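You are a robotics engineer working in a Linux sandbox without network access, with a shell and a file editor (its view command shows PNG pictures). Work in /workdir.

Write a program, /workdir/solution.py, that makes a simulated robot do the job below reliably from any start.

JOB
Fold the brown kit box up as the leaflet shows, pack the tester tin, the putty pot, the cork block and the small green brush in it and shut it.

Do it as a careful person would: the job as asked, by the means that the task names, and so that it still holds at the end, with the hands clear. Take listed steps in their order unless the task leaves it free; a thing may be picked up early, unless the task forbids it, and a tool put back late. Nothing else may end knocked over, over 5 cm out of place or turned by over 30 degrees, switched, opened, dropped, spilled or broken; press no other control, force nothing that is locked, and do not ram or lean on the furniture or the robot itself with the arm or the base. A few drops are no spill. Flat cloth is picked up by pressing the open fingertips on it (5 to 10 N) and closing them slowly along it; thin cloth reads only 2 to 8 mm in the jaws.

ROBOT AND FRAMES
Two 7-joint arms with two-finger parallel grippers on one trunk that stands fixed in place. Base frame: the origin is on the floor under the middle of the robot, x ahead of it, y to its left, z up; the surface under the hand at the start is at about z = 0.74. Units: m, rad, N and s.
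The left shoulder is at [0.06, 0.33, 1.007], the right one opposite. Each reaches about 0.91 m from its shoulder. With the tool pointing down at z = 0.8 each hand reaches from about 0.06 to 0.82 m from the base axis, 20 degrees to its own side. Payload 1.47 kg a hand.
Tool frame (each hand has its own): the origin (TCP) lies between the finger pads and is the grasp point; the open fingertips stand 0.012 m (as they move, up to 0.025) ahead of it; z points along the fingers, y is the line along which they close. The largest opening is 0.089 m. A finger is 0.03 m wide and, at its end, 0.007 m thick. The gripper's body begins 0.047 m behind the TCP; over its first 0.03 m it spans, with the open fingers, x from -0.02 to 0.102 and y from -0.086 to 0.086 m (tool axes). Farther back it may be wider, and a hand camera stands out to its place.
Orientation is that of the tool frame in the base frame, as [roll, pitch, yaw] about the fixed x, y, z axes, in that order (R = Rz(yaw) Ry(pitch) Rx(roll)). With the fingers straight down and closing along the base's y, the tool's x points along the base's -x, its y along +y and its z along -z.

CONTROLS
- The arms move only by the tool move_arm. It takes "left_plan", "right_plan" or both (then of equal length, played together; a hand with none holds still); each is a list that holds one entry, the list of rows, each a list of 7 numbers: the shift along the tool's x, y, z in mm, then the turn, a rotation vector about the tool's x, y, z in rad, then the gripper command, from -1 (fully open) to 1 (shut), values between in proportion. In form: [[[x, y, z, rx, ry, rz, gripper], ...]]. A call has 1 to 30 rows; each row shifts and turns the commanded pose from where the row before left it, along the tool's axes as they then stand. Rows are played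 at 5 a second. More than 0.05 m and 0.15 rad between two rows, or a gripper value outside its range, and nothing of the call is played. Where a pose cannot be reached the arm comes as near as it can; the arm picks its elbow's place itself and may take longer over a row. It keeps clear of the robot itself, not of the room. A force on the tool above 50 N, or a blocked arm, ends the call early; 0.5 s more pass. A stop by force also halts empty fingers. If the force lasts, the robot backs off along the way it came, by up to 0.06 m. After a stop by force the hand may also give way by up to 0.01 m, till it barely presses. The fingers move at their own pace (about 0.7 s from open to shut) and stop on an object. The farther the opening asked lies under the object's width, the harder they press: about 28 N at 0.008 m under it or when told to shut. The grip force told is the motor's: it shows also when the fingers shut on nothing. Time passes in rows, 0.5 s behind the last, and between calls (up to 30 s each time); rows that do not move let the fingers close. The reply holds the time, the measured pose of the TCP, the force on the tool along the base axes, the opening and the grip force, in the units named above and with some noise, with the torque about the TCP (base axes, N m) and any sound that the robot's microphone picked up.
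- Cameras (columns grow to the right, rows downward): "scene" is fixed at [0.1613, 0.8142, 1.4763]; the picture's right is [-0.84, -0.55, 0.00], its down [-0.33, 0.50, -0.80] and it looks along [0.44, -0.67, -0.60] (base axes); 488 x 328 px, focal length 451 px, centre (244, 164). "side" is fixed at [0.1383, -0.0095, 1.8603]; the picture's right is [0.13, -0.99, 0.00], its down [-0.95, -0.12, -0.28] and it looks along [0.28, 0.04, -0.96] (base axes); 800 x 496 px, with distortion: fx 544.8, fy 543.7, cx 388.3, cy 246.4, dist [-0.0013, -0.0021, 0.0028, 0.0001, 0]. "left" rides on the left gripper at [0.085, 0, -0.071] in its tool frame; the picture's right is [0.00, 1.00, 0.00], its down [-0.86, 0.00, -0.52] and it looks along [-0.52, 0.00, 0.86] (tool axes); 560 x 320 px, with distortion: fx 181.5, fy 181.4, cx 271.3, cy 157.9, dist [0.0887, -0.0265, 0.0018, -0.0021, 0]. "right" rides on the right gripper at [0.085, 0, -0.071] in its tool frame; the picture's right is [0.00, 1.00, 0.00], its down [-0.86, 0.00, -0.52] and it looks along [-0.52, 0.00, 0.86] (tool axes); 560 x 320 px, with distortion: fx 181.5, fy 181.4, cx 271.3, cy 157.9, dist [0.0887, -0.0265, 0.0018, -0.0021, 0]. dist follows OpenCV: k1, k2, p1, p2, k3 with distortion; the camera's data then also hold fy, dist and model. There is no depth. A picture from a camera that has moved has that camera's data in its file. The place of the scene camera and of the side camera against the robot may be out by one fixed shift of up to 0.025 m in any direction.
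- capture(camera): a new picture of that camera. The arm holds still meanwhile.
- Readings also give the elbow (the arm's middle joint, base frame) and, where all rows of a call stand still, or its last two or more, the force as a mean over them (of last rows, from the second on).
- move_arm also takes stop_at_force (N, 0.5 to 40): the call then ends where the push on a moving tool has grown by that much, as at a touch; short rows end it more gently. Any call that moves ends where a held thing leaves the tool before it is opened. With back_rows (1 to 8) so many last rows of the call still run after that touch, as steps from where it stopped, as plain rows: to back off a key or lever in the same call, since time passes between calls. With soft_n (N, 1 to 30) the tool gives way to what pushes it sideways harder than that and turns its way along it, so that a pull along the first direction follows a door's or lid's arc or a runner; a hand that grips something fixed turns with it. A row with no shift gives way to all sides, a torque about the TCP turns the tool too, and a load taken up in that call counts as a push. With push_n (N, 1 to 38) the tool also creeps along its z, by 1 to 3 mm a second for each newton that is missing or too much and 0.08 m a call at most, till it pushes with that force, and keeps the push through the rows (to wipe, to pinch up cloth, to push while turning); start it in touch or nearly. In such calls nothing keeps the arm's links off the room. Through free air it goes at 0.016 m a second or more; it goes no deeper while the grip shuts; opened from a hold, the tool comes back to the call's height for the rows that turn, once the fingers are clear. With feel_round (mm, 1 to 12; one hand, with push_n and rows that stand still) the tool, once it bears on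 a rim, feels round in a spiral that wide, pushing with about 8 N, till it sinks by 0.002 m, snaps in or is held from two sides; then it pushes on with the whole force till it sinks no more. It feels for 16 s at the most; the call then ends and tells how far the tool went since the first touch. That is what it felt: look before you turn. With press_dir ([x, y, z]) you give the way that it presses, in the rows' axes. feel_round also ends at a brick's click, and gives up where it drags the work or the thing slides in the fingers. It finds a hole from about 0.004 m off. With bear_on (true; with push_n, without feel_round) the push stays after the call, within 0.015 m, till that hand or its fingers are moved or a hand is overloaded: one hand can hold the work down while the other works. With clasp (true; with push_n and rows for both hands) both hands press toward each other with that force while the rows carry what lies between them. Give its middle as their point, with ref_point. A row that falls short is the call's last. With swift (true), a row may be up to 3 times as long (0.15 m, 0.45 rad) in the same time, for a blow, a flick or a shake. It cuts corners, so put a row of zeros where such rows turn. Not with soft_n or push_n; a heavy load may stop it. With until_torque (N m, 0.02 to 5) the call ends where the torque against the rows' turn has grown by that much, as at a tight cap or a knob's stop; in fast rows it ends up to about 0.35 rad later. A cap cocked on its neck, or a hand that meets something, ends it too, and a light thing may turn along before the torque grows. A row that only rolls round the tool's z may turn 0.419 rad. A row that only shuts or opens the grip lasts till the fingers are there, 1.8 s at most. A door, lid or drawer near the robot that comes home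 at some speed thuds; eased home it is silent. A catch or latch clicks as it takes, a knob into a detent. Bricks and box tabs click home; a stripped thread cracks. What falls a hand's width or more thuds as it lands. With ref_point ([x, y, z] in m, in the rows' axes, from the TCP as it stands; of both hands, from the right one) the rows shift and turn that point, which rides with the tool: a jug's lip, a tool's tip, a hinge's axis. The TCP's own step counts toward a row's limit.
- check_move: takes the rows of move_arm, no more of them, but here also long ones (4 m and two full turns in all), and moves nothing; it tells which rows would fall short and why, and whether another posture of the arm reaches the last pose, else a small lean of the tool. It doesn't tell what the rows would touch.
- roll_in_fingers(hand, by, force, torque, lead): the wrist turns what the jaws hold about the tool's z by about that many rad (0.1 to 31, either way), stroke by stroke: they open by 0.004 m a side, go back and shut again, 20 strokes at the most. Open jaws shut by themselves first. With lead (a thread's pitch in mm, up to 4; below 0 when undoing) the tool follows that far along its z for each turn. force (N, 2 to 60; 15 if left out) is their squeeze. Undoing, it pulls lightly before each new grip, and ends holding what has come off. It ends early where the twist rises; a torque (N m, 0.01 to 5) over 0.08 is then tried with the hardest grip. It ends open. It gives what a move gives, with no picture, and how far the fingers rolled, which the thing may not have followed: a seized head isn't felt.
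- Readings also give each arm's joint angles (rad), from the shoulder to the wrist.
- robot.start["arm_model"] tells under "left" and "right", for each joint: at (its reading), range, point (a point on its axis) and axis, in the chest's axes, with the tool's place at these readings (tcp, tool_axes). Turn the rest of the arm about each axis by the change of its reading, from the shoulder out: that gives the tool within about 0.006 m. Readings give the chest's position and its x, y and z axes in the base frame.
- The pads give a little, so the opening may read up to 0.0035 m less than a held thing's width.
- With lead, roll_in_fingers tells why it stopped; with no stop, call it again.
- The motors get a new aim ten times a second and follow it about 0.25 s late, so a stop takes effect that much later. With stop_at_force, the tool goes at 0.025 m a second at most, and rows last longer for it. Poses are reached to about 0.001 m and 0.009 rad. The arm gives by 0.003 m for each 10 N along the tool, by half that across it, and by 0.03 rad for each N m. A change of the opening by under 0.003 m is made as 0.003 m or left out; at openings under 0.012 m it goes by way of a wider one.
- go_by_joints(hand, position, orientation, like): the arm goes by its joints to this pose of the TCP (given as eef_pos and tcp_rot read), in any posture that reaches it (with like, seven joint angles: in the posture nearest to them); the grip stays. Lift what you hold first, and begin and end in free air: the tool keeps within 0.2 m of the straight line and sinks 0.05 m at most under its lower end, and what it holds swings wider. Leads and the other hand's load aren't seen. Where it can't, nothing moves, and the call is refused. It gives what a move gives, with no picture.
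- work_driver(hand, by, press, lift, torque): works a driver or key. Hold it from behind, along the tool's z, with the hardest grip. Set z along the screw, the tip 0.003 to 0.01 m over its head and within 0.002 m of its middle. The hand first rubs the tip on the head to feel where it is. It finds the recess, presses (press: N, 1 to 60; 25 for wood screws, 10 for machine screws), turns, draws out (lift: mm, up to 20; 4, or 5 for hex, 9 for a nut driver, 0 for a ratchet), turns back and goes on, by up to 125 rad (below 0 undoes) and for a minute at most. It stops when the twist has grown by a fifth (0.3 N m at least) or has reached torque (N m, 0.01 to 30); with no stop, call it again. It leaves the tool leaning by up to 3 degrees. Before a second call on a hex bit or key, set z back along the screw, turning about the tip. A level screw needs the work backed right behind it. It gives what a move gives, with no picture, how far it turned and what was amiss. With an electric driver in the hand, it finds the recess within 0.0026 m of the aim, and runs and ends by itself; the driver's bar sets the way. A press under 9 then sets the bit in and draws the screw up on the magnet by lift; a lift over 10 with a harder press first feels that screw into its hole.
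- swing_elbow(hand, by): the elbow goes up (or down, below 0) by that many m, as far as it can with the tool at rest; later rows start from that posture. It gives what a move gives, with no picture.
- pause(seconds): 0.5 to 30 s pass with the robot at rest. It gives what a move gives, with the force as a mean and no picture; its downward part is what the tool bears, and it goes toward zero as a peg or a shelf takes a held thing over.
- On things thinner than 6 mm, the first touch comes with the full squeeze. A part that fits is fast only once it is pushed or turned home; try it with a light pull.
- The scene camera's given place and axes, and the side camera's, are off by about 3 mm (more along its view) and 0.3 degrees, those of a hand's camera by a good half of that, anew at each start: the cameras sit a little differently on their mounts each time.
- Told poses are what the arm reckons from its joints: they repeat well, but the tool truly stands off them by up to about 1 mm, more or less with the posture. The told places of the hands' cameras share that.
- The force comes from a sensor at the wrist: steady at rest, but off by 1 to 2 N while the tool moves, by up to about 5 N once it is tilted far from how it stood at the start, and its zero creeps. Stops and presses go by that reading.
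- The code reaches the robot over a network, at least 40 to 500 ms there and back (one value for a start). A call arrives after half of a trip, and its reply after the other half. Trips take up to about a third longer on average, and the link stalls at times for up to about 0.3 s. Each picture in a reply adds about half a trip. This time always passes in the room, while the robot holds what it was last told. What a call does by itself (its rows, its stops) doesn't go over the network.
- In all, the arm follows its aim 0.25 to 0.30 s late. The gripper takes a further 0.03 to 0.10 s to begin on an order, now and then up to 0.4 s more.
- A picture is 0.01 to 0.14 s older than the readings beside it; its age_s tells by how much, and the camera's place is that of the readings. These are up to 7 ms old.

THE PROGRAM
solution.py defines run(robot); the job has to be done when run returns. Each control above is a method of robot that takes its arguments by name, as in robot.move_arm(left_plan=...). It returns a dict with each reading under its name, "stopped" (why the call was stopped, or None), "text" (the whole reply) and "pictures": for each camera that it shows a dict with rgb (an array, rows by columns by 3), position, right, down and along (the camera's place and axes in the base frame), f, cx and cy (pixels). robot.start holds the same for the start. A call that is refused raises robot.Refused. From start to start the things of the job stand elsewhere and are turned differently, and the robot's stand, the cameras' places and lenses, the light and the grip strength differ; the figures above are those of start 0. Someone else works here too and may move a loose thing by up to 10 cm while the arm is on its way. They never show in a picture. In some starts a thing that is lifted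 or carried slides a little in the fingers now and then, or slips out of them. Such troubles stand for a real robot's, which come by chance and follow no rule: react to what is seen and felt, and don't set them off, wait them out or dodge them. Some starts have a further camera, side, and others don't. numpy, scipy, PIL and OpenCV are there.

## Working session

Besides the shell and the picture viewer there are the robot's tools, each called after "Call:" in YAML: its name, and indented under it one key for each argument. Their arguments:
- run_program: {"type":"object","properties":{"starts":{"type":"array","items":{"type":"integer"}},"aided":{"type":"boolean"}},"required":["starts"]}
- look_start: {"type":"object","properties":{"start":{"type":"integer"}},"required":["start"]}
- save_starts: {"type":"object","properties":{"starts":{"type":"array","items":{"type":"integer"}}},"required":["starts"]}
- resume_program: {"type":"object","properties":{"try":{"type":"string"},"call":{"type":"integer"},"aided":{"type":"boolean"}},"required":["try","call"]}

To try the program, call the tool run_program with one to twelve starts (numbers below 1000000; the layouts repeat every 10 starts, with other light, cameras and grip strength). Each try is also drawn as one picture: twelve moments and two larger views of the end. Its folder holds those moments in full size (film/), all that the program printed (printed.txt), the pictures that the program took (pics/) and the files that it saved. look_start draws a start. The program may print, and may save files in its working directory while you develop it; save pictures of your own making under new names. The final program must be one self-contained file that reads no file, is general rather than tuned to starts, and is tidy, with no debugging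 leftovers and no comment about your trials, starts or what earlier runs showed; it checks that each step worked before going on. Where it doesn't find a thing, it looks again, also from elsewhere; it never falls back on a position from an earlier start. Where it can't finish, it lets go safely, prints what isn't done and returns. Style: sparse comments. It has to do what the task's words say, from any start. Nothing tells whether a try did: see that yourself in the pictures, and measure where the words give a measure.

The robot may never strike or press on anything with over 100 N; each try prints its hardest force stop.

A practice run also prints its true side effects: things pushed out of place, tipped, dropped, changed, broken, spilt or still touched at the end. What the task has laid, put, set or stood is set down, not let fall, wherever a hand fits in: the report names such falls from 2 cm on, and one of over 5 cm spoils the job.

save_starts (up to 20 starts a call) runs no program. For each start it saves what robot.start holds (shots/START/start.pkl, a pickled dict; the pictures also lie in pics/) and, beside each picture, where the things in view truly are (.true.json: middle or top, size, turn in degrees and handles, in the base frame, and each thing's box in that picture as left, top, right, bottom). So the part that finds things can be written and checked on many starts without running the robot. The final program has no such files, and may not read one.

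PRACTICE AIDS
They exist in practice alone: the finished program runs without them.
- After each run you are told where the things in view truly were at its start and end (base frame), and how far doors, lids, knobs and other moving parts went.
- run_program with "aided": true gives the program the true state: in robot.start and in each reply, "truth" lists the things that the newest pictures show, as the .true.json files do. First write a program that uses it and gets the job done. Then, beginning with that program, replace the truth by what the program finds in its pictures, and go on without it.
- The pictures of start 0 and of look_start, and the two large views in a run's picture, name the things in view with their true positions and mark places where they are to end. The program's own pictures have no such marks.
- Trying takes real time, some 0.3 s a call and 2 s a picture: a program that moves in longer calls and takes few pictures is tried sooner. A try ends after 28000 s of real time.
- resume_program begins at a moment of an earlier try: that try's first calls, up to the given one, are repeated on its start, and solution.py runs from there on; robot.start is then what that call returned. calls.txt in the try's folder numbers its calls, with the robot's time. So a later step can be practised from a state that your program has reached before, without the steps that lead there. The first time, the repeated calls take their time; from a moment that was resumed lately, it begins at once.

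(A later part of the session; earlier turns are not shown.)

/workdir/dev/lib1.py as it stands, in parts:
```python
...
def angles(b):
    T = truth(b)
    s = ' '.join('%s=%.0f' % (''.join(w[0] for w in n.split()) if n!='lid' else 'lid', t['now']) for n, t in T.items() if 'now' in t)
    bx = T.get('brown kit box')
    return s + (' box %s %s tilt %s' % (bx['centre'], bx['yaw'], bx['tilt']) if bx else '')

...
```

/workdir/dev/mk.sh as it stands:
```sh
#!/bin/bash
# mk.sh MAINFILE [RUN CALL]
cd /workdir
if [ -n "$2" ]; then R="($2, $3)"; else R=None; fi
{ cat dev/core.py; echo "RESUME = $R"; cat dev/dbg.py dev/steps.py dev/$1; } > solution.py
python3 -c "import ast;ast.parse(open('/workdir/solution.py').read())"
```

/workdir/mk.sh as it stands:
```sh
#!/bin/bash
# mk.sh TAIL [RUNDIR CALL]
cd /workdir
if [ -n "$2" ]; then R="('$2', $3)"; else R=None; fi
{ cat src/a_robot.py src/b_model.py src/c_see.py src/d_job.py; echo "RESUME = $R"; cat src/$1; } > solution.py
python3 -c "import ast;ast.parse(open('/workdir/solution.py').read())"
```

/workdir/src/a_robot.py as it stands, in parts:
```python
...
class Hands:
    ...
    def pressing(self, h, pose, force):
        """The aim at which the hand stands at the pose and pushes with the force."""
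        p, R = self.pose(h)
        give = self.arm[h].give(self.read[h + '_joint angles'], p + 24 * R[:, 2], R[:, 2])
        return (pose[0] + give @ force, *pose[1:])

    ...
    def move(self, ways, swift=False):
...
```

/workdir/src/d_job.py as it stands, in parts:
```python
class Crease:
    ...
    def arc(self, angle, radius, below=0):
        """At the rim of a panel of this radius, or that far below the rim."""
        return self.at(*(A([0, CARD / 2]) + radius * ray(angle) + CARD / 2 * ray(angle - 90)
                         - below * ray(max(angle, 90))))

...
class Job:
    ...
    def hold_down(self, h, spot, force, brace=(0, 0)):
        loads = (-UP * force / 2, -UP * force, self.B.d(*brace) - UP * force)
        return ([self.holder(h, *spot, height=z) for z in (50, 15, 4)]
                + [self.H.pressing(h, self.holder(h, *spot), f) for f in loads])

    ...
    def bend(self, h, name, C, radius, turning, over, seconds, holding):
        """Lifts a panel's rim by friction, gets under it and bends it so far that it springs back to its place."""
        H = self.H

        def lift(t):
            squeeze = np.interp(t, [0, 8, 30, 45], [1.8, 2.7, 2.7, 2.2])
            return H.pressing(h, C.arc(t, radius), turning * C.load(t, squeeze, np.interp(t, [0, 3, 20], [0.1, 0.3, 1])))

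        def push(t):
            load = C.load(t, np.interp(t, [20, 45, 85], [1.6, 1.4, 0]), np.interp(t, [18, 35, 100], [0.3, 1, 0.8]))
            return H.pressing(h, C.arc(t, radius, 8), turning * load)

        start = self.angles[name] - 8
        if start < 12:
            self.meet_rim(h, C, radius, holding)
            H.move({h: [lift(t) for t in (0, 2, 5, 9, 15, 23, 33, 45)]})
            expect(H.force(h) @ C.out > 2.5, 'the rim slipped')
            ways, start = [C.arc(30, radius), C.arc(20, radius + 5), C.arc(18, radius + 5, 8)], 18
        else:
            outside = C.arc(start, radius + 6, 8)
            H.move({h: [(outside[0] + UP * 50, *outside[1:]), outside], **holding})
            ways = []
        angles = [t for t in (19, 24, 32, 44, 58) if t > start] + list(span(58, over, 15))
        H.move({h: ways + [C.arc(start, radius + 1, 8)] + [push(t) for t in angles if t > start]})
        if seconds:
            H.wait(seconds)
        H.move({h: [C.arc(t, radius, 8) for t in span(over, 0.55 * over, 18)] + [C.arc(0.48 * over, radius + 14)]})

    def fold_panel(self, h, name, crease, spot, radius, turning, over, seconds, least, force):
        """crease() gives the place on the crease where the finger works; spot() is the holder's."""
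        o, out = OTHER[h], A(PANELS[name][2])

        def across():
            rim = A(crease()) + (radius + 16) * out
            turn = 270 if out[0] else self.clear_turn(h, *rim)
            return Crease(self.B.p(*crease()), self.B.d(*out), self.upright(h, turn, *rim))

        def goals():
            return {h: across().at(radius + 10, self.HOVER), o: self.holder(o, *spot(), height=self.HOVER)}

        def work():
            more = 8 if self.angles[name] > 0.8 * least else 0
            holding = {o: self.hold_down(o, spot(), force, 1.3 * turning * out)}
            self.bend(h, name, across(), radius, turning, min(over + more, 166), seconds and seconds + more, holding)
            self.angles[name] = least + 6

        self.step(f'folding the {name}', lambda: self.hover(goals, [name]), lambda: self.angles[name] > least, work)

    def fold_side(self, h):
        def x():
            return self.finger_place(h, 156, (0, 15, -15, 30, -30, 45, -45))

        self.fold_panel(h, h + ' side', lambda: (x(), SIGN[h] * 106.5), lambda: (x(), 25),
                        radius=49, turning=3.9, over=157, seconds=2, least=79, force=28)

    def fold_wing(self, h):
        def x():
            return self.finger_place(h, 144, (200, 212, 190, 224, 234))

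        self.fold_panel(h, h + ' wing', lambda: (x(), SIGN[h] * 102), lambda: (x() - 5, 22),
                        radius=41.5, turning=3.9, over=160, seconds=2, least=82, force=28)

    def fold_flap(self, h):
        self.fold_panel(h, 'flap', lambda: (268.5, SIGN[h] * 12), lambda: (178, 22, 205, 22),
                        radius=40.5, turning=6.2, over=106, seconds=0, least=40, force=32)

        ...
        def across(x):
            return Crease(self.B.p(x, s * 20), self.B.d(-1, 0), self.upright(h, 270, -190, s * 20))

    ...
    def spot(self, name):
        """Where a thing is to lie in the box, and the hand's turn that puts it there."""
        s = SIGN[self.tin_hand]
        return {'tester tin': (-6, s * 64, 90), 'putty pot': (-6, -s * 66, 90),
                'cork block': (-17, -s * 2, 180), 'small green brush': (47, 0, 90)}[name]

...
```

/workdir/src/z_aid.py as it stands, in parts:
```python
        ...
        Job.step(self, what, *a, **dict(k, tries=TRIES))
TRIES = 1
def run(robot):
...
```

```bash
cd /workdir && ls runs | tr '\n' ' '; echo; cut -c1-220 runs/041_start0/log.txt | head -30; grep -n -i "wing\|flap" runs/041_start0/log.txt | cut -c1-220 | head
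```

```text
002_start0 003_start0 004_start0 005_start0 006_start0 007_start0 008_start0 009_start0 010_start0 011_start0 012_start0 013_start0 014_start0 015_start0 016_start0 017_start0 018_start0 019_start0 020_start0 021_start0 022_start0 023_start0 024_start0 025_start0 026_start0 027_start0 028_start0 029_start0 030_start0 031_start0 032_start0 033_start0 034_start0 035_start0 036_start0 037_start0 038_start0 039_start0 040_start0 041_start0 042_start20 042_start21 042_start22 042_start23 042_start24 042_start25 042_start26 042_start27 042_start28 042_start29 043_start0 043_start2 043_start4 043_start6 
#5   6.9 edge      l[ 0.2 25.6  2.9] F[-3.7  6.3 23.5] w0 r[   0.  -161.4   -0.1] F[-0.7 -7.9  4.3] w0 box[0. 0. 1.] 0 t0
edge -0.14371079868697478 -0.14826015919368274
#6  10.6 over      l[ 0.3 25.7  2.9] F[-3.4  6.4 23.3] w0 r[ -0.5 -77.7  26.7] F[-5.2 -8.2 11.1] w0 rbe=-15 rfe=-15 rs=143 box[0. 0. 1.] 0 t0
#7  18.2 held      r[  0.  -76.4  24.9] F[-3.7 -6.6  7.3] w0 rbe=-28 rfe=-28 rs=147 box[0. 0. 1.] 0 t0
#8  19.9 free      r[  -0.1 -129.3   58.1] F[-0.1  0.1 -0.3] w0 rbe=-12 rfe=-12 rs=86 box[0. 0. 1.] 0 t0
#10  23.7 edge      l[  0.  162.3  -0.6] F[-1.9  8.8  2.3] w0 r[ -0.1 -26.    3. ] F[-5.9 -6.9 30.3] w0 box[-2. -0.  1.] 0 t0
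edge 0.7864541012159023 -0.63107283346028
#11  27.4 over      l[ 0.3 78.8 26.9] F[-5.1  9.6  9.3] w0 r[  0.1 -26.1   3.1] F[-5.3 -6.9 29.8] w0 lbe=-13 lfe=-13 ls=142 box[-2. -0.  1.] 0 t0
#12  35.1 held      l[ 0.5 77.4 25.2] F[-3.1  7.5  5.9] w0 lbe=-27 lfe=-27 ls=146 box[-2. -0.  1.] 0 t0
#13  36.9 free      l[  0.1 130.1  58. ] F[-0.   0.1  0. ] w0 lbe=-12 lfe=-12 ls=86 box[-2. -0.  1.] 0 t0
#15  41.6 ear       l[-46.3  89.6  19.9] F[ 0.1 -0.3  0.6] w0 lfe=162 ls=76 box[0. 0. 1.] 0 t0
#16  43.6 free      l[-101.6   68.6   66.1] F[0.1 0.2 0. ] w0 lfe=83 box[0. 0. 1.] 0 t0
#18  49.7 ear       l[47.1 90.1 20. ] F[ 0.3 -0.5  0.3] w0 lbe=162 box[-0.  1.  1.] 0 t0
#19  51.6 free      l[101.5  68.7  65.5] F[-0.   0.1  0. ] w0 lbe=86 box[1. 1. 1.] 0 t0
#21  54.3 nudged    l[ 45.2 134.9  28.4] F[ 0.3  0.1 -0.1] w0 ls=86 box[0. 0. 1.] 0 t0
#23  60.3 ear       r[ 45.7 -90.5  19.7] F[-0.1  0.3  0.3] w0 rbe=164 rs=76 box[-2. -1.  1.] 0 t0
#24  65.4 ear       r[-46.4 -89.6  20.3] F[-0.   0.6  0.4] w0 rbe=83 rfe=165 box[-2. -1.  1.] 0 t0
#25  68.5 nudged    r[ -45.3 -134.1   27.6] F[ 0.1  0.2 -0.2] w0 rfe=84 rs=87 box[-3.  1.  1.] 0 t0
#29  73.2 edge      l[31.9 23.3  2.9] F[ 5.6  2.8 30.7] w0 r[-185.7  -20.4   -0.1] F[-6.2 -0.3  2.1] w0 box[0. 0. 1.] 0 t0
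edge -0.33409646586337516 -0.11939465766090507
#30  74.9 bend      l[31.9 23.3  3. ] F[ 5.9  2.7 30.3] w0 r[-183.2  -20.6   12.9] F[-12.4  -0.8   1. ] w0 fw=2 iw=5 wt=5 box[0. 0. 1.] 0 t0
#31  76.0 bend      l[31.9 23.3  3. ] F[ 6.5  3.3 31.7] w0 r[-179.4  -20.6   25.4] F[-13.4   0.1   3.1] w0 fw=4 iw=10 wt=11 box[0. 0. 1.] 0 t0
#32  77.3 bend      l[32.  23.3  2.9] F[ 6.2  3.1 31.9] w0 r[-159.8  -20.8   44.4] F[-8.7 -0.1  6.2] w0 iw=24 wt=36 box[0. 0. 1.] 0 t0
#32  77.3 bent      l[32.  23.3  2.9] F[ 6.2  3.1 31.9] w0 r[-159.8  -20.8   44.4] F[-8.7 -0.1  6.2] w0 box[0. 0. 1.] 0 t0
#33  79.1 free      r[-194.4  -20.3    4.6] F[ 0.  -0.1  0.3] w0 fw=1 iw=8 wt=14 box[0. 0. 1.] 0 t0
#34  81.2 half      r[-112.2  -20.4   77.2] F[-2.7 -1.4  0.9] w0 fw=55 iw=17 wt=30 box[0. 0. 1.] 0 t0
#35  82.8 up        r[-51.  -20.   75.3] F[-4.  -0.7  1.9] w0 fw=91 iw=19 lfe=94 ls=84 rfe=95 wt=36 box[0. 0. 1.] 0 t0
#36  83.9 level     r[-37.4 -19.9  55.2] F[-3.1 -0.   5.5] w0 iw=23 lfe=98 rfe=100 rs=85 wt=65 box[0. 0. 1.] 0 t0
#37  85.0 rolled    r[-31.1 -19.8  33.6] F[0.1 0.6 4.8] w0 iw=51 lfe=94 ls=87 rfe=94 rs=87 wt=70 box[0. 0. 1.] 0 t0
#38  86.1 rolled    r[-37.8 -19.7  23.8] F[2.1 0.1 4.9] w0 fw=88 iw=49 lfe=89 ls=89 rfe=89 rs=89 wt=89 box[0. 0. 1.] 0 t0
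43:#56 112.3 bend      l[179.9  22.3   4.1] F[-9.8  1.1 34.9] w0 r[302.7 -12.   27.4] F[10.9 -1.4  4.5] w0 flap=43 box[0. 0. 2.] 0 t0
44:#57 115.1 again     r[287.  -12.   34.1] F[ 4.7 -1.   4.2] w0 flap=73 box[0. 0. 2.] 0 t0
45:#58 116.4 over      l[180.   22.4   4.1] F[-9.9  1.1 34.9] w0 r[266.1 -11.8  33.9] F[ 3.  -0.3  2.6] w0 flap=105 box[0. 0. 2.] 0 t0
46:#59 118.7 free      r[308.3 -12.1  44.8] F[-0.2 -0.1  0.3] w0 flap=52 box[0. 0. 2.] 0 t0
63:#82 169.8 pinched   l[-23.5  34.3  10.8] F[-1.  -1.4 41.8] w0 r[268.1 -16.3  22.4] F[ 2.1 -1.   2.4] w3 ls=92 flap=90 box[0. 0. 2.] 0 t0
68:#86 181.2 free      l[-23.5  34.8  67.4] F[-0.   0.2  0.3] w0 r[148.7 -68.  189.5] F[-1.7 -0.4  2.4] w74 bw=38 lbe=87 flap=52 box[-2.  2.  1.] 0 t0
76:#94 195.3 taken     l[-86.5  13.9  97.2] F[-0.3  0.1  2. ] w0 r[  4.6 -40.2 104.8] F[-0.6 -0.3  0.6] w0 lid=64 flap=57 box[-1.  2.  1.] 1 t0
79:#96 199.1 tuck      l[-81.6  13.9  81. ] F[-3.2  0.6  2.5] w0 r[ 92.2 -10.7  19.8] F[ 3.1 -1.6  1.2] w0 lid=66 flap=85 box[-1.  1.  1.] 1 t0
80:#97 200.3 tuck      l[-75.9  13.7  69.1] F[-5.1  0.2  2.7] w0 r[ 92.4 -10.6  19.8] F[ 4.5 -1.4  1.9] w0 lid=70 flap=105 box[-1.  1.  1.] 1 t0
81:#98 201.4 tuck      l[-79.1  13.3  51.3] F[-3.9  0.2  3.1] w0 r[ 92.2 -10.6  19.8] F[ 4.3 -1.4  1.9] w0 lid=78 flap=103 box[-1.  1.  1.] 1 t0
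```

```bash
cd /workdir && sed -n 31,90p runs/041_start0/log.txt | cut -c1-200; sed -n '/def bend/,/^$/p' dev/steps.py
```

```text
#39  88.3 alone     l[-58.6  89.4  99.8] F[ 0.5 -0.2  0.5] w66 r[-40.4 -20.2  21.1] F[1.2 0.2 2.4] w0 iw=46 box[-7.  1.  2.] 0 t0
#40  89.5 astride   l[-57.9  69.8  25.4] F[0.3 0.  0.4] w66 r[-40.7 -20.3  21. ] F[1.1 0.4 2.5] w0 box[-8.  0.  2.] 0 t0
#42  91.0 low       l[-59.3  65.4   9.2] F[-1.8  0.9 -0.6] w48 r[-40.2 -20.5  21. ] F[ 1.9 -0.8  1.9] w0 iw=44 wt=90 box[-7. -1.  1.] -2 t0
#43  92.3 pinch     l[-66.9  65.5  10. ] F[ 0.2  0.2 -0.1] w26 r[-41.2 -20.5  20.5] F[-0.1 -0.1  0. ] w0 iw=65 wt=95 box[-1.  2.  3.] 0 t1
#44  94.7 shut      l[-70.5  66.    9.2] F[ 1.   0.3 -0.3] w10 r[-41.1 -20.5  20.5] F[ 0.  -0.1  0.1] w0 fw=90 iw=110 wt=70 box[3. 2. 2.] 0 t0
#45  96.1 shut      l[-74.1  64.8   9.3] F[-0.   0.1 -0.6] w9 r[-71.2 -20.   65.9] F[-0.2 -0.3  0. ] w0 box[-0.  1.  3.] 0 t0
#47  98.5 press     l[-73.   65.2  10.1] F[-0.   0.4 -0.1] w16 r[-72.2 -20.9  52.2] F[-1.3 -1.  11. ] w0 iw=96 wt=83 box[-0.  1.  1.] 0 t0 heard: click, click
#48  99.7 press     l[-73.1  65.3  10.2] F[-0.   0.3 -0.1] w16 r[-71.7 -20.9  51.3] F[-0.5 -0.4 28.2] w0 iw=89 wt=90 box[-0.  1.  1.] 0 t0
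#49 100.8 off       l[-72.8  65.2  10. ] F[-0.   0.4  0. ] w16 r[-71.5 -19.7  70.1] F[-0.2 -0.  -0.1] w0 box[-0.  1.  2.] 0 t0
#53 105.2 dragged   l[-73.6  64.2  10.5] F[0.  0.3 0.1] w30 r[ 48.9 -19.7  85.1] F[-0.1 -0.1  0.1] w0 box[-0. -0.  2.] 0 t0
#55 109.9 edge      l[179.7  22.4   4.1] F[-10.1   1.2  35. ] w0 r[314.8 -11.9   0. ] F[ 5.8 -0.8  3.1] w0 box[0. 0. 2.] 0 t0
edge -0.24575978099115048 -0.04845574657883844
#56 112.3 bend      l[179.9  22.3   4.1] F[-9.8  1.1 34.9] w0 r[302.7 -12.   27.4] F[10.9 -1.4  4.5] w0 flap=43 box[0. 0. 2.] 0 t0
#57 115.1 again     r[287.  -12.   34.1] F[ 4.7 -1.   4.2] w0 flap=73 box[0. 0. 2.] 0 t0
#58 116.4 over      l[180.   22.4   4.1] F[-9.9  1.1 34.9] w0 r[266.1 -11.8  33.9] F[ 3.  -0.3  2.6] w0 flap=105 box[0. 0. 2.] 0 t0
#59 118.7 free      r[308.3 -12.1  44.8] F[-0.2 -0.1  0.3] w0 flap=52 box[0. 0. 2.] 0 t0
#62 123.2 edge      l[191.2  22.5   2.7] F[-1.   5.9 28.1] w0 r[ 196.4 -147.    -0.1] F[-0.5 -4.6  3.1] w0 box[-1.  1.  2.] 0 t0
edge -2.4831029118640657 -0.1252948087559389
#63 125.5 bend      l[191.2  22.5   2.7] F[-1.1  6.  28.1] w0 r[ 196.5 -134.6   28.1] F[-0.4 -8.3  2.1] w0 rw=44 box[-1.  1.  2.] 0 t0
#64 128.2 again     r[ 197.5 -117.9   34.3] F[-2.9 -5.5  5. ] w0 rw=74 box[-1.  1.  2.] 0 t0
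#65 130.1 over      l[191.2  22.6   2.7] F[-1.1  5.8 28.3] w0 r[197.  -73.   13.7] F[ 1.2 -1.1  3.3] w0 rw=160 box[-1.  1.  2.] 0 t0
#67 134.6 free      r[ 197.2 -115.5   54.9] F[ 0.  -0.1  0.1] w0 rw=90 box[-1.  1.  2.] 0 t0
#69 138.6 edge      l[195.9 150.8  -0.6] F[-1.9  9.4  3.7] w0 r[191.7 -21.4   2.8] F[-1.7 -4.9 30.3] w0 box[-1. -0.  2.] 0 t0
edge 1.2957736461145544 -0.6484068496836244
#70 140.8 bend      l[195.9 139.   28.1] F[0.1 8.  1.7] w0 r[191.7 -21.4   2.8] F[-1.9 -4.6 30.4] w0 lw=44 box[-1. -0.  2.] 0 t0
#71 143.6 again     l[196.9 122.4  34.1] F[-0.6  4.7  3. ] w0 lw=75 box[-1. -0.  2.] 0 t0
#72 145.5 over      l[197.4  78.   14.1] F[1.  1.5 2.9] w0 r[191.7 -21.4   2.8] F[-1.9 -4.8 30.7] w0 lw=159 box[-1. -0.  2.] 0 t0
#74 150.7 free      l[198.  121.2  55.6] F[-0.1  0.2 -0.1] w0 lw=89 box[-1. -0.  2.] 0 t0
#78 155.3 astride   l[-72.6  55.7  24.7] F[-0.   0.3  0.2] w30 r[192.4 -20.7  87.2] F[-0.7 -0.3  0.7] w0 box[0. 0. 2.] 0 t0
[373. -34. 740.] -4.0
#80 159.9 dragged   l[-73.6  54.9  24.7] F[-0.1  0.2  0.3] w30 r[101.  -27.   88.1] F[-0.6 -0.2  0.8] w0 iw=92 wt=88 box[-1. -1.  2.] 0 t0
#81 165.8 over      l[-24.8  34.7  16.5] F[0.  1.  4.6] w0 r[267.1 -84.4  74.4] F[-1.1 -0.2  1.7] w74 box[0. 0. 1.] 0 t0
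#82 169.8 pinched   l[-23.5  34.3  10.8] F[-1.  -1.4 41.8] w0 r[268.1 -16.3  22.4] F[ 2.1 -1.   2.4] w3 ls=92 flap=90 box[0. 0. 2.] 0 t0
[0.213, 1.031, -0.133, 1.21, 1.182, 1.079, -2.051] [-0.342, 0.585, 0.901, 2.313, -0.37, 0.293, -2.438]
#83 174.7 lifted    l[-23.4  34.3  10.8] F[-1.2 -0.9 42.1] w0 r[ 36.5 -15.1 191.5] F[-1.4  1.6 -0.3] w3 bw=88 lbe=90 lid=9 box[-2. -1.  3.] -1 t1
[-0.656, 1.192, 0.937, 2.639, -0.686, -1.311, -2.564]
#85 179.3 back      l[-23.   34.8  10.7] F[-1.2 -0.4 41.7] w0 r[171.8 -15.  170.3] F[-1.3 -2.4  4.2] w3 bw=50 lid=4 box[-1. -1.  3.] 0 t1
#86 181.2 free      l[-23.5  34.8  67.4] F[-0.   0.2  0.3] w0 r[148.7 -68.  189.5] F[-1.7 -0.4  2.4] w74 bw=38 lbe=87 flap=52 box[-2.  2.  1.] 0 t0
#88 184.4 behind    l[-84.1  25.   62.2] F[-0.1 -0.2  1. ] w0 r[261.2 -40.2  48.8] F[-0.6  0.1  0.4] w0 box[-6.  2.  1.] 2 t0
#89 185.8 held      l[-82.3  24.2  50.3] F[-4.   3.4 32. ] w0 r[261.9 -40.2  49.2] F[-0.5 -0.4  0.3] w0 box[-5.  2.  1.] 2 t0
[-0.106, 0.983, 0.571, 1.211, -0.166, 0.935, 0.377] [-1.299, -0.223, 2.089, 2.705, -0.333, -0.204, -1.95]
#90 188.7 up        l[-82.2  24.2  50.3] F[-4.5  3.4 33. ] w0 r[ 89.6 -40.4 174.6] F[-0.1 -0.5  0.3] w0 lid=6 box[-5.  2.  2.] 2 t0
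#91 190.3 lid       l[-82.2  24.1  50.3] F[-4.6  3.7 33.3] w0 r[ 24.6 -39.8 136.8] F[ 0.7 -0.4  2. ] w0 lid=37 rbe=90 box[-5.  2.  1.] 2 t0
#92 191.7 lid       l[-82.2  24.1  50.3] F[-4.5  3.4 33.2] w0 r[  3.8 -40.  105.4] F[-0.2 -0.6  2.2] w0 lid=58 box[-5.  2.  1.] 2 t0
#93 194.0 above     l[-89.6  12.8 131.5] F[ 0.2 -0.5  0.7] w0 r[  4.5 -40.1 105.2] F[-0.3 -0.2  2.3] w0 bw=90 box[-5.  1.  1.] 2 t0
#94 195.3 taken     l[-86.5  13.9  97.2] F[-0.3  0.1  2. ] w0 r[  4.6 -40.2 104.8] F[-0.6 -0.3  0.6] w0 lid=64 flap=57 box[-1.  2.  1.] 1 t0
[-0.41, 0.096, 0.878, 2.342, 0.407, 0.599, 0.209] [-0.262, -0.101, 1.054, 2.653, -0.541, 0.052, -1.805]
#95 198.0 backed    l[-86.6  13.4  97.3] F[ 0.  -0.2  1.7] w0 r[ 94.3 -10.9  19.5] F[-0.4 -0.2  0.2] w0 lbe=90 box[-0.  1.  1.] 1 t0
#96 199.1 tuck      l[-81.6  13.9  81. ] F[-3.2  0.6  2.5] w0 r[ 92.2 -10.7  19.8] F[ 3.1 -1.6  1.2] w0 lid=66 flap=85 box[-1.  1.  1.] 1 t0
#97 200.3 tuck      l[-75.9  13.7  69.1] F[-5.1  0.2  2.7] w0 r[ 92.4 -10.6  19.8] F[ 4.5 -1.4  1.9] w0 lid=70 flap=105 box[-1.  1.  1.] 1 t0
#98 201.4 tuck      l[-79.1  13.3  51.3] F[-3.9  0.2  3.1] w0 r[ 92.2 -10.6  19.8] F[ 4.3 -1.4  1.9] w0 lid=78 flap=103 box[-1.  1.  1.] 1 t0
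#100 204.5 tucked    l[-51.9  13.7  93.9] F[-0.1 -0.3  0.8] w0 r[ 92.8 -10.2  19.9] F[-0.5 -0.3  0.5] w0 bw=86 lid=79 flap=92 box[-4.  2.  1.] 1 t0
#101 206.2 pressed   l[-43.5  16.1  52.2] F[ 1.4 -0.8  3.1] w0 r[ 92.1 -10.   20.1] F[-0.3 -0.5  0.5] w0 bw=88 lid=94 flap=85 box[-3.  3.  1.] 0 t0
#103 212.2 off       l[-44.   16.  109.4] F[-0.1 -0.3  0.9] w0 r[92.3 -9.9 20.1] F[-0.5 -0.6  0.5] w0 box[-4.  5.  1.] 0 t0
#104 213.9 off       l[-44.1  16.2 109.3] F[ 0.1 -0.3  0.9] w0 r[117.9 -10.4 100.2] F[-0.7 -0.4  0.3] w0 box[-4.  5.  1.] 0 t0
#105 224.5 later     r[117.6 -10.2  99.8] F[-0.3 -0.5  0.4] w0 box[-4.  5.  1.] 0 t0
    def bend(self, h, C, length, turning, over, seconds):
        H = self.H
        lift = lambda t: H.pressing(h, C.arc(t, length), C.load(t, turning * np.interp(t, [0, 8, 30, 45], [1.8, 2.7, 2.7, 2.2]),
                                                                 turning * np.interp(t, [0, 3, 20], [0.1, 0.3, 1])))
        H.move({h: [lift(t) for t in (0, 2, 5, 9, 15, 23, 33, 45)]})
        note(H, self.B, 'bend')
        push = lambda t: H.pressing(h, C.under(t, length), C.load(t, turning * np.interp(t, [20, 45, 85], [1.6, 1.4, 0]), turning * np.interp(t, [18, 35, 100], [0.3, 1, 0.8])))
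        H.move({h: [C.arc(30, length), C.arc(20, length + 5), C.under(18, length + 5), C.under(18, length + 1)] + [push(t) for t in (19, 24, 32, 44, 58, 74)]})
        note(H, self.B, 'again', [h])
        H.move({h: [push(t) for t in span(74, over, 16)]})
        note(H, self.B, 'over')
        if seconds:
            self.wait(seconds)
        H.move({h: [C.under(t, length) for t in span(over, 0.55 * over, 18)] + [C.arc(0.5 * over, length + 14)]})
        note(H, self.B, 'free', [h])
```

```bash
cd /workdir && python3 - <<'E'
p='src/d_job.py'; s=open(p).read()
old=s[s.index("    def bend(self"):s.index("        start = self.angles[name] - 8")]
new='''    def bend(self, h, name, C, radius, over, seconds, holding):
        """Lifts a panel's rim by friction, gets under it and bends it so far that it springs back to its place."""
        H = self.H

        def lift(t):
            load = C.load(t, np.interp(t, [0, 5, 42], [11, 16, 16]), np.interp(t, [0, 3, 20], [0.3, 1, 3.8]))
            return H.pressing(h, C.arc(t, radius), load)

        def push(t):
            load = C.load(t, np.interp(t, [20, 45, 85], [7.5, 6.5, 0]), np.interp(t, [18, 35, 100], [1.2, 4, 3.2]))
            return H.pressing(h, C.arc(t, radius, 8), load)

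'''
s=s.replace(old,new)
s=s.replace("H.move({h: [lift(t) for t in (0, 2, 5, 9, 15, 23, 33, 45)]})","H.move({h: [lift(t) for t in (0, 0, 2, 5, 9, 15, 23, 32, 42)]})")
s=s.replace("def fold_panel(self, h, name, crease, spot, radius, turning, over, seconds, least, force):","def fold_panel(self, h, name, crease, spot, radius, over, seconds, least):")
s=s.replace("self.hold_down(o, spot(), force, 1.3 * turning * out)","self.hold_down(o, spot(), 30, 7 * out)")
s=s.replace("self.bend(h, name, across(), radius, turning, min(","self.bend(h, name, across(), radius, min(")
s=s.replace("radius=49, turning=3.9, over=157, seconds=2, least=79, force=28)","radius=49, over=157, seconds=4, least=79)")
s=s.replace("radius=41.5, turning=3.9, over=160, seconds=2, least=82, force=28)","radius=41.5, over=160, seconds=2, least=82)")
s=s.replace("radius=40.5, turning=6.2, over=106, seconds=0, least=40, force=32)","radius=40.5, over=108, seconds=0, least=40)")
open(p,'w').write(s)
E
sed -i 's/^TRIES = 1/TRIES = 2/' src/z_aid.py && python3 dev/dry.py 0 | tail -2 && ./mk.sh z_aid.py
```

```text
  folding the flap        20s j7  0.77  1.93 err   0 hh   8 leaf 153 item 162 j6 0.5 j4 1.0 j135 0.5 wr 380  bend:180 row 12/13
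  end [470. -45.  -2.] [-1.3  0.2  2.1  2.5 -1.   0.3 -1.5] [ 0.6  0.1 -0.6  2.2  0.5  0.9 -0.2]
```

Call:
run_program:
  starts: [0,2,4,6]
  aided: true

```text
start 0: the program ran to its end; ended at 130 s after 71 calls; force stops 1, the hardest at 56 N; side effects: none; picture: runs/044_start0/film.png
truly, at the start (base frame, m): brown kit box middle [0.499, -0.045, 0.741], turned -94.0 degrees; tester tin middle [0.402, 0.176, 0.751], turned 90.0 degrees; brown kit box inside top [0.5, -0.045, 0.743], turned -94.0 degrees; putty pot middle [0.344, -0.274, 0.751], turned 96.0 degrees; cork block middle [0.491, 0.198, 0.75], turned 76.0 degrees; small green brush middle [0.494, -0.371, 0.748], turned -67.0 degrees; brown kit box right side middle [0.489, -0.176, 0.741], turned to 0.0 degrees (shut 90.0, open 0.0); brown kit box right front ear middle [0.387, -0.168, 0.741], turned to -0.0 degrees (shut 90.0, open 0.0); brown kit box right back ear middle [0.589, -0.183, 0.741], turned to 0.0 degrees (shut 90.0, open 0.0); brown kit box left front ear middle [0.406, 0.093, 0.741], turned to -0.0 degrees (shut 90.0, open 0.0); brown kit box right lid wing middle [0.69, -0.18, 0.741], turned to 0.0 degrees (shut 90.0, open 0.0); brown kit box front wall middle [0.398, -0.038, 0.741], turned to -0.0 degrees (shut 90.0, open 0.0); brown kit box back wall middle [0.6, -0.053, 0.741], turned to -0.0 degrees (shut 90.0, open 0.0); brown kit box wall top middle [0.37, -0.036, 0.741], turned to -0.0 degrees (shut 90.0, open 0.0); brown kit box left side middle [0.508, 0.086, 0.741], turned to 0.0 degrees (shut 90.0, open 0.0); brown kit box inner wall middle [0.343, -0.034, 0.741], turned to -0.0 degrees (shut 90.0, open 0.0)
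truly, at the end (base frame, m): brown kit box middle [0.504, -0.048, 0.742], turned -94.0 degrees; tester tin middle [0.402, 0.176, 0.751], turned 90.0 degrees; brown kit box inside top [0.506, -0.048, 0.743], turned -94.0 degrees; putty pot middle [0.344, -0.274, 0.751], turned 96.0 degrees; cork block middle [0.491, 0.198, 0.75], turned 76.0 degrees; small green brush middle [0.494, -0.371, 0.748], turned -67.0 degrees; brown kit box inner wall middle [0.399, -0.041, 0.809], turned to 26.8 degrees (shut 90.0, open 0.0); brown kit box left back ear middle [0.588, 0.03, 0.769], turned to 78.6 degrees (shut 90.0, open 0.0); brown kit box left side middle [0.512, 0.061, 0.766], turned to 82.3 degrees (shut 90.0, open 0.0); brown kit box wall top middle [0.395, -0.041, 0.782], turned to 23.7 degrees (shut 90.0, open 0.0); brown kit box left front ear middle [0.432, 0.038, 0.77], turned to 80.7 degrees (shut 90.0, open 0.0); brown kit box front wall middle [0.412, -0.042, 0.76], turned to 49.8 degrees (shut 90.0, open 0.0); brown kit box right front ear middle [0.421, -0.124, 0.77], turned to 80.7 degrees (shut 90.0, open 0.0); brown kit box back wall middle [0.605, -0.055, 0.742], turned to 0.0 degrees (shut 90.0, open 0.0); brown kit box right back ear middle [0.577, -0.136, 0.769], turned to 79.4 degrees (shut 90.0, open 0.0); brown kit box left lid wing middle [0.712, 0.059, 0.742], turned to 0.0 degrees (shut 90.0, open 0.0)
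truly, parts that move: brown kit box right side turns from 90 (shut) to 0 (open) degrees: 0 at the start, 0 to 152.6 on the way, 82.2 at the end; brown kit box right front ear turns from 90 (shut) to 0 (open) degrees: -0 at the start, -51.2 to 105.7 on the way, 80.7 at the end; brown kit box right back ear turns from 90 (shut) to 0 (open) degrees: 0 at the start, -51.2 to 79.5 on the way, 79.4 at the end; brown kit box left front ear turns from 90 (shut) to 0 (open) degrees: -0 at the start, -47.7 to 104.8 on the way, 80.7 at the end; brown kit box right lid wing turns from 90 (shut) to 0 (open) degrees: 0 at the start, 0 to 0 on the way, 0 at the end; brown kit box front wall turns from 90 (shut) to 0 (open) degrees: -0 at the start, -0 to 92.2 on the way, 49.8 at the end; brown kit box back wall turns from 90 (shut) to 0 (open) degrees: -0 at the start, -0 to -0 on the way, 0 at the end; brown kit box wall top turns from 90 (shut) to 0 (open) degrees: -0 at the start, -0 to 42.1 on the way, 23.7 at the end

start 2: the program ran to its end; ended at 135 s after 74 calls; force stops 1, the hardest at 60 N; side effects: kit box front is still touched; kit box inner is still touched; picture: runs/044_start2/film.png
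truly, at the start (base frame, m): brown kit box middle [0.434, -0.053, 0.741], turned -78.0 degrees; tester tin middle [0.372, 0.245, 0.751], turned 96.0 degrees; brown kit box inside top [0.436, -0.053, 0.743], turned -78.0 degrees; putty pot middle [0.37, -0.313, 0.751], turned -86.0 degrees; cork block middle [0.511, 0.228, 0.75], turned -98.0 degrees; small green brush middle [0.509, -0.308, 0.748], turned -48.0 degrees; brown kit box left side middle [0.406, 0.075, 0.741], turned to 0.0 degrees (shut 90.0, open 0.0); brown kit box left back ear middle [0.504, 0.096, 0.741], turned to 0.0 degrees (shut 90.0, open 0.0); brown kit box right front ear middle [0.362, -0.203, 0.741], turned to -0.0 degrees (shut 90.0, open 0.0); brown kit box left front ear middle [0.306, 0.053, 0.741], turned to -0.0 degrees (shut 90.0, open 0.0); brown kit box right side middle [0.462, -0.181, 0.741], turned to 0.0 degrees (shut 90.0, open 0.0); brown kit box left lid wing middle [0.604, 0.107, 0.741], turned to 0.0 degrees (shut 90.0, open 0.0); brown kit box back wall middle [0.533, -0.032, 0.741], turned to -0.0 degrees (shut 90.0, open 0.0); brown kit box front wall middle [0.335, -0.075, 0.741], turned to -0.0 degrees (shut 90.0, open 0.0); brown kit box wall top middle [0.308, -0.081, 0.741], turned to -0.0 degrees (shut 90.0, open 0.0); brown kit box inner wall middle [0.281, -0.087, 0.741], turned to -0.0 degrees (shut 90.0, open 0.0)
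truly, at the end (base frame, m): brown kit box middle [0.338, -0.122, 0.91], turned 2.0 degrees; tester tin middle [0.372, 0.245, 0.751], turned 96.0 degrees; brown kit box inside top [0.337, -0.12, 0.911], turned 2.0 degrees; putty pot middle [0.37, -0.313, 0.751], turned -86.0 degrees; cork block middle [0.511, 0.228, 0.75], turned -98.0 degrees; small green brush middle [0.509, -0.308, 0.748], turned -48.0 degrees; brown kit box right front ear middle [0.396, -0.193, 0.97], turned to 90.0 degrees (shut 90.0, open 0.0); brown kit box wall top middle [0.316, -0.194, 0.958], turned to 56.9 degrees (shut 90.0, open 0.0); brown kit box inner wall middle [0.326, -0.191, 0.938], turned to 121.2 degrees (shut 90.0, open 0.0); brown kit box front wall middle [0.328, -0.198, 0.934], turned to 90.5 degrees (shut 90.0, open 0.0); brown kit box right side middle [0.422, -0.119, 0.981], turned to 88.9 degrees (shut 90.0, open 0.0); brown kit box lid flap middle [0.349, 0.164, 0.874], turned to 0.4 degrees (shut 90.0, open 0.0); brown kit box right lid wing middle [0.451, 0.08, 0.944], turned to 0.0 degrees (shut 90.0, open 0.0); brown kit box left front ear middle [0.258, -0.196, 0.899], turned to 90.0 degrees (shut 90.0, open 0.0); brown kit box lid middle [0.344, 0.074, 0.889], turned to -2.4 degrees (shut 90.0, open 0.0); brown kit box right back ear middle [0.402, -0.029, 0.968], turned to 52.2 degrees (shut 90.0, open 0.0)
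truly, parts that move: brown kit box left side turns from 90 (shut) to 0 (open) degrees: 0 at the start, 0 to 151.5 on the way, 87.2 at the end; brown kit box left back ear turns from 90 (shut) to 0 (open) degrees: 0 at the start, -46.8 to 79 on the way, 78.3 at the end; brown kit box right front ear turns from 90 (shut) to 0 (open) degrees: -0 at the start, -50.6 to 95 on the way, 90 at the end; brown kit box left front ear turns from 90 (shut) to 0 (open) degrees: -0 at the start, -46.9 to 95 on the way, 90 at the end; brown kit box right side turns from 90 (shut) to 0 (open) degrees: 0 at the start, 0 to 152.4 on the way, 88.9 at the end; brown kit box left lid wing turns from 90 (shut) to 0 (open) degrees: 0 at the start, 0 to 0 on the way, 0 at the end; brown kit box back wall turns from 90 (shut) to 0 (open) degrees: -0 at the start, -5.4 to 1.6 on the way, -3 at the end; brown kit box front wall turns from 90 (shut) to 0 (open) degrees: -0 at the start, -0 to 91.1 on the way, 90.5 at the end

start 4: the program ran to its end; ended at 128 s after 69 calls; force stops 1, the hardest at 59 N; side effects: none; picture: runs/044_start4/film.png
truly, at the start (base frame, m): brown kit box middle [0.537, 0.038, 0.741], turned -114.0 degrees; tester tin middle [0.508, 0.287, 0.751], turned -110.0 degrees; brown kit box inside top [0.538, 0.037, 0.743], turned -114.0 degrees; putty pot middle [0.456, -0.247, 0.751], turned 28.0 degrees; cork block middle [0.623, 0.287, 0.75], turned -66.0 degrees; small green brush middle [0.584, -0.275, 0.748], turned 74.0 degrees; brown kit box right side middle [0.483, -0.082, 0.741], turned to 0.0 degrees (shut 90.0, open 0.0); brown kit box right front ear middle [0.39, -0.04, 0.741], turned to -0.0 degrees (shut 90.0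, open 0.0); brown kit box right back ear middle [0.575, -0.123, 0.741], turned to 0.0 degrees (shut 90.0, open 0.0); brown kit box front wall middle [0.444, 0.079, 0.741], turned to -0.0 degrees (shut 90.0, open 0.0); brown kit box wall top middle [0.419, 0.091, 0.741], turned to -0.0 degrees (shut 90.0, open 0.0); brown kit box back wall middle [0.629, -0.003, 0.741], turned to -0.0 degrees (shut 90.0, open 0.0); brown kit box right lid wing middle [0.67, -0.154, 0.741], turned to 0.0 degrees (shut 90.0, open 0.0); brown kit box inner wall middle [0.394, 0.102, 0.741], turned to -0.0 degrees (shut 90.0, open 0.0); brown kit box left front ear middle [0.497, 0.2, 0.741], turned to -0.0 degrees (shut 90.0, open 0.0); brown kit box lid middle [0.717, -0.042, 0.741], turned to 0.0 degrees (shut 90.0, open 0.0)
truly, at the end (base frame, m): brown kit box middle [0.546, 0.034, 0.742], turned -113.0 degrees; tester tin middle [0.508, 0.287, 0.751], turned -110.0 degrees; brown kit box inside top [0.548, 0.034, 0.743], turned -113.0 degrees; putty pot middle [0.456, -0.247, 0.751], turned 28.0 degrees; cork block middle [0.623, 0.287, 0.75], turned -66.0 degrees; small green brush middle [0.584, -0.275, 0.748], turned 74.0 degrees; brown kit box left side middle [0.59, 0.135, 0.766], turned to 81.7 degrees (shut 90.0, open 0.0); brown kit box left back ear middle [0.652, 0.079, 0.77], turned to 78.3 degrees (shut 90.0, open 0.0); brown kit box inner wall middle [0.447, 0.077, 0.809], turned to 26.6 degrees (shut 90.0, open 0.0); brown kit box wall top middle [0.445, 0.078, 0.782], turned to 21.2 degrees (shut 90.0, open 0.0); brown kit box left front ear middle [0.507, 0.14, 0.77], turned to 80.2 degrees (shut 90.0, open 0.0); brown kit box front wall middle [0.461, 0.071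, 0.76], turned to 49.3 degrees (shut 90.0, open 0.0); brown kit box back wall middle [0.639, -0.006, 0.742], turned to 0.0 degrees (shut 90.0, open 0.0); brown kit box right front ear middle [0.442, -0.009, 0.77], turned to 80.2 degrees (shut 90.0, open 0.0); brown kit box right back ear middle [0.585, -0.073, 0.77], turned to 80.2 degrees (shut 90.0, open 0.0); brown kit box right side middle [0.502, -0.067, 0.766], turned to 81.7 degrees (shut 90.0, open 0.0)
truly, parts that move: brown kit box right side turns from 90 (shut) to 0 (open) degrees: 0 at the start, 0 to 150.3 on the way, 81.7 at the end; brown kit box right front ear turns from 90 (shut) to 0 (open) degrees: -0 at the start, -42.6 to 96.3 on the way, 80.2 at the end; brown kit box right back ear turns from 90 (shut) to 0 (open) degrees: 0 at the start, -42.6 to 80.4 on the way, 80.2 at the end; brown kit box front wall turns from 90 (shut) to 0 (open) degrees: -0 at the start, -0 to 91.2 on the way, 49.3 at the end; brown kit box wall top turns from 90 (shut) to 0 (open) degrees: -0 at the start, -0 to 42.4 on the way, 21.2 at the end; brown kit box back wall turns from 90 (shut) to 0 (open) degrees: -0 at the start, -0 to -0 on the way, 0 at the end; brown kit box right lid wing turns from 90 (shut) to 0 (open) degrees: 0 at the start, 0 to 0 on the way, 0 at the end; brown kit box inner wall turns from 90 (shut) to 0 (open) degrees: -0 at the start, -0 to 50.8 on the way, 26.6 at the end

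start 6: the program ran to its end; ended at 133 s after 71 calls; force stops 1, the hardest at 53 N; side effects: none; picture: runs/044_start6/film.png
truly, at the start (base frame, m): brown kit box middle [0.548, -0.068, 0.741], turned -71.0 degrees; tester tin middle [0.41, 0.163, 0.751], turned 149.0 degrees; brown kit box inside top [0.55, -0.067, 0.743], turned -71.0 degrees; putty pot middle [0.396, -0.317, 0.751], turned -7.0 degrees; cork block middle [0.567, 0.217, 0.75], turned -112.0 degrees; small green brush middle [0.555, -0.36, 0.748], turned -157.0 degrees; brown kit box left side middle [0.506, 0.056, 0.741], turned to 0.0 degrees (shut 90.0, open 0.0); brown kit box left front ear middle [0.409, 0.023, 0.741], turned to -0.0 degrees (shut 90.0, open 0.0); brown kit box right front ear middle [0.494, -0.225, 0.741], turned to -0.0 degrees (shut 90.0, open 0.0); brown kit box inner wall middle [0.4, -0.119, 0.741], turned to -0.0 degrees (shut 90.0, open 0.0); brown kit box wall top middle [0.426, -0.11, 0.741], turned to -0.0 degrees (shut 90.0, open 0.0); brown kit box left back ear middle [0.601, 0.089, 0.741], turned to 0.0 degrees (shut 90.0, open 0.0); brown kit box front wall middle [0.453, -0.101, 0.741], turned to -0.0 degrees (shut 90.0, open 0.0); brown kit box right side middle [0.591, -0.192, 0.741], turned to 0.0 degrees (shut 90.0, open 0.0); brown kit box back wall middle [0.644, -0.035, 0.741], turned to -0.0 degrees (shut 90.0, open 0.0); brown kit box left lid wing middle [0.698, 0.111, 0.741], turned to 0.0 degrees (shut 90.0, open 0.0)
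truly, at the end (base frame, m): brown kit box middle [0.547, -0.068, 0.742], turned -71.0 degrees; tester tin middle [0.41, 0.163, 0.751], turned 149.0 degrees; brown kit box inside top [0.549, -0.068, 0.743], turned -71.0 degrees; putty pot middle [0.396, -0.317, 0.751], turned -7.0 degrees; cork block middle [0.567, 0.217, 0.75], turned -112.0 degrees; small green brush middle [0.555, -0.36, 0.748], turned -157.0 degrees; brown kit box inner wall middle [0.444, -0.103, 0.808], turned to 26.3 degrees (shut 90.0, open 0.0); brown kit box right back ear middle [0.648, -0.122, 0.77], turned to 78.9 degrees (shut 90.0, open 0.0); brown kit box right side middle [0.582, -0.173, 0.766], turned to 81.8 degrees (shut 90.0, open 0.0); brown kit box wall top middle [0.443, -0.104, 0.781], turned to 22.5 degrees (shut 90.0, open 0.0); brown kit box right front ear middle [0.499, -0.171, 0.77], turned to 79.8 degrees (shut 90.0, open 0.0); brown kit box front wall middle [0.459, -0.098, 0.76], turned to 48.1 degrees (shut 90.0, open 0.0); brown kit box back wall middle [0.643, -0.036, 0.742], turned to -0.0 degrees (shut 90.0, open 0.0); brown kit box left front ear middle [0.447, -0.016, 0.77], turned to 79.8 degrees (shut 90.0, open 0.0); brown kit box left back ear middle [0.595, 0.035, 0.77], turned to 79.8 degrees (shut 90.0, open 0.0); brown kit box right lid wing middle [0.776, -0.119, 0.742], turned to 0.0 degrees (shut 90.0, open 0.0)
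truly, parts that move: brown kit box left side turns from 90 (shut) to 0 (open) degrees: 0 at the start, 0 to 151.2 on the way, 81.8 at the end; brown kit box left front ear turns from 90 (shut) to 0 (open) degrees: -0 at the start, -45.9 to 101.6 on the way, 79.8 at the end; brown kit box right front ear turns from 90 (shut) to 0 (open) degrees: -0 at the start, -36.7 to 101.6 on the way, 79.8 at the end; brown kit box inner wall turns from 90 (shut) to 0 (open) degrees: -0 at the start, -0 to 49.4 on the way, 26.3 at the end; brown kit box wall top turns from 90 (shut) to 0 (open) degrees: -0 at the start, -0 to 41.7 on the way, 22.5 at the end; brown kit box left back ear turns from 90 (shut) to 0 (open) degrees: 0 at the start, -45.8 to 79.8 on the way, 79.8 at the end; brown kit box front wall turns from 90 (shut) to 0 (open) degrees: -0 at the start, -0 to 91.8 on the way, 48.1 at the end; brown kit box right side turns from 90 (shut) to 0 (open) degrees: 0 at the start, 0 to 148.9 on the way, 81.8 at the end
```

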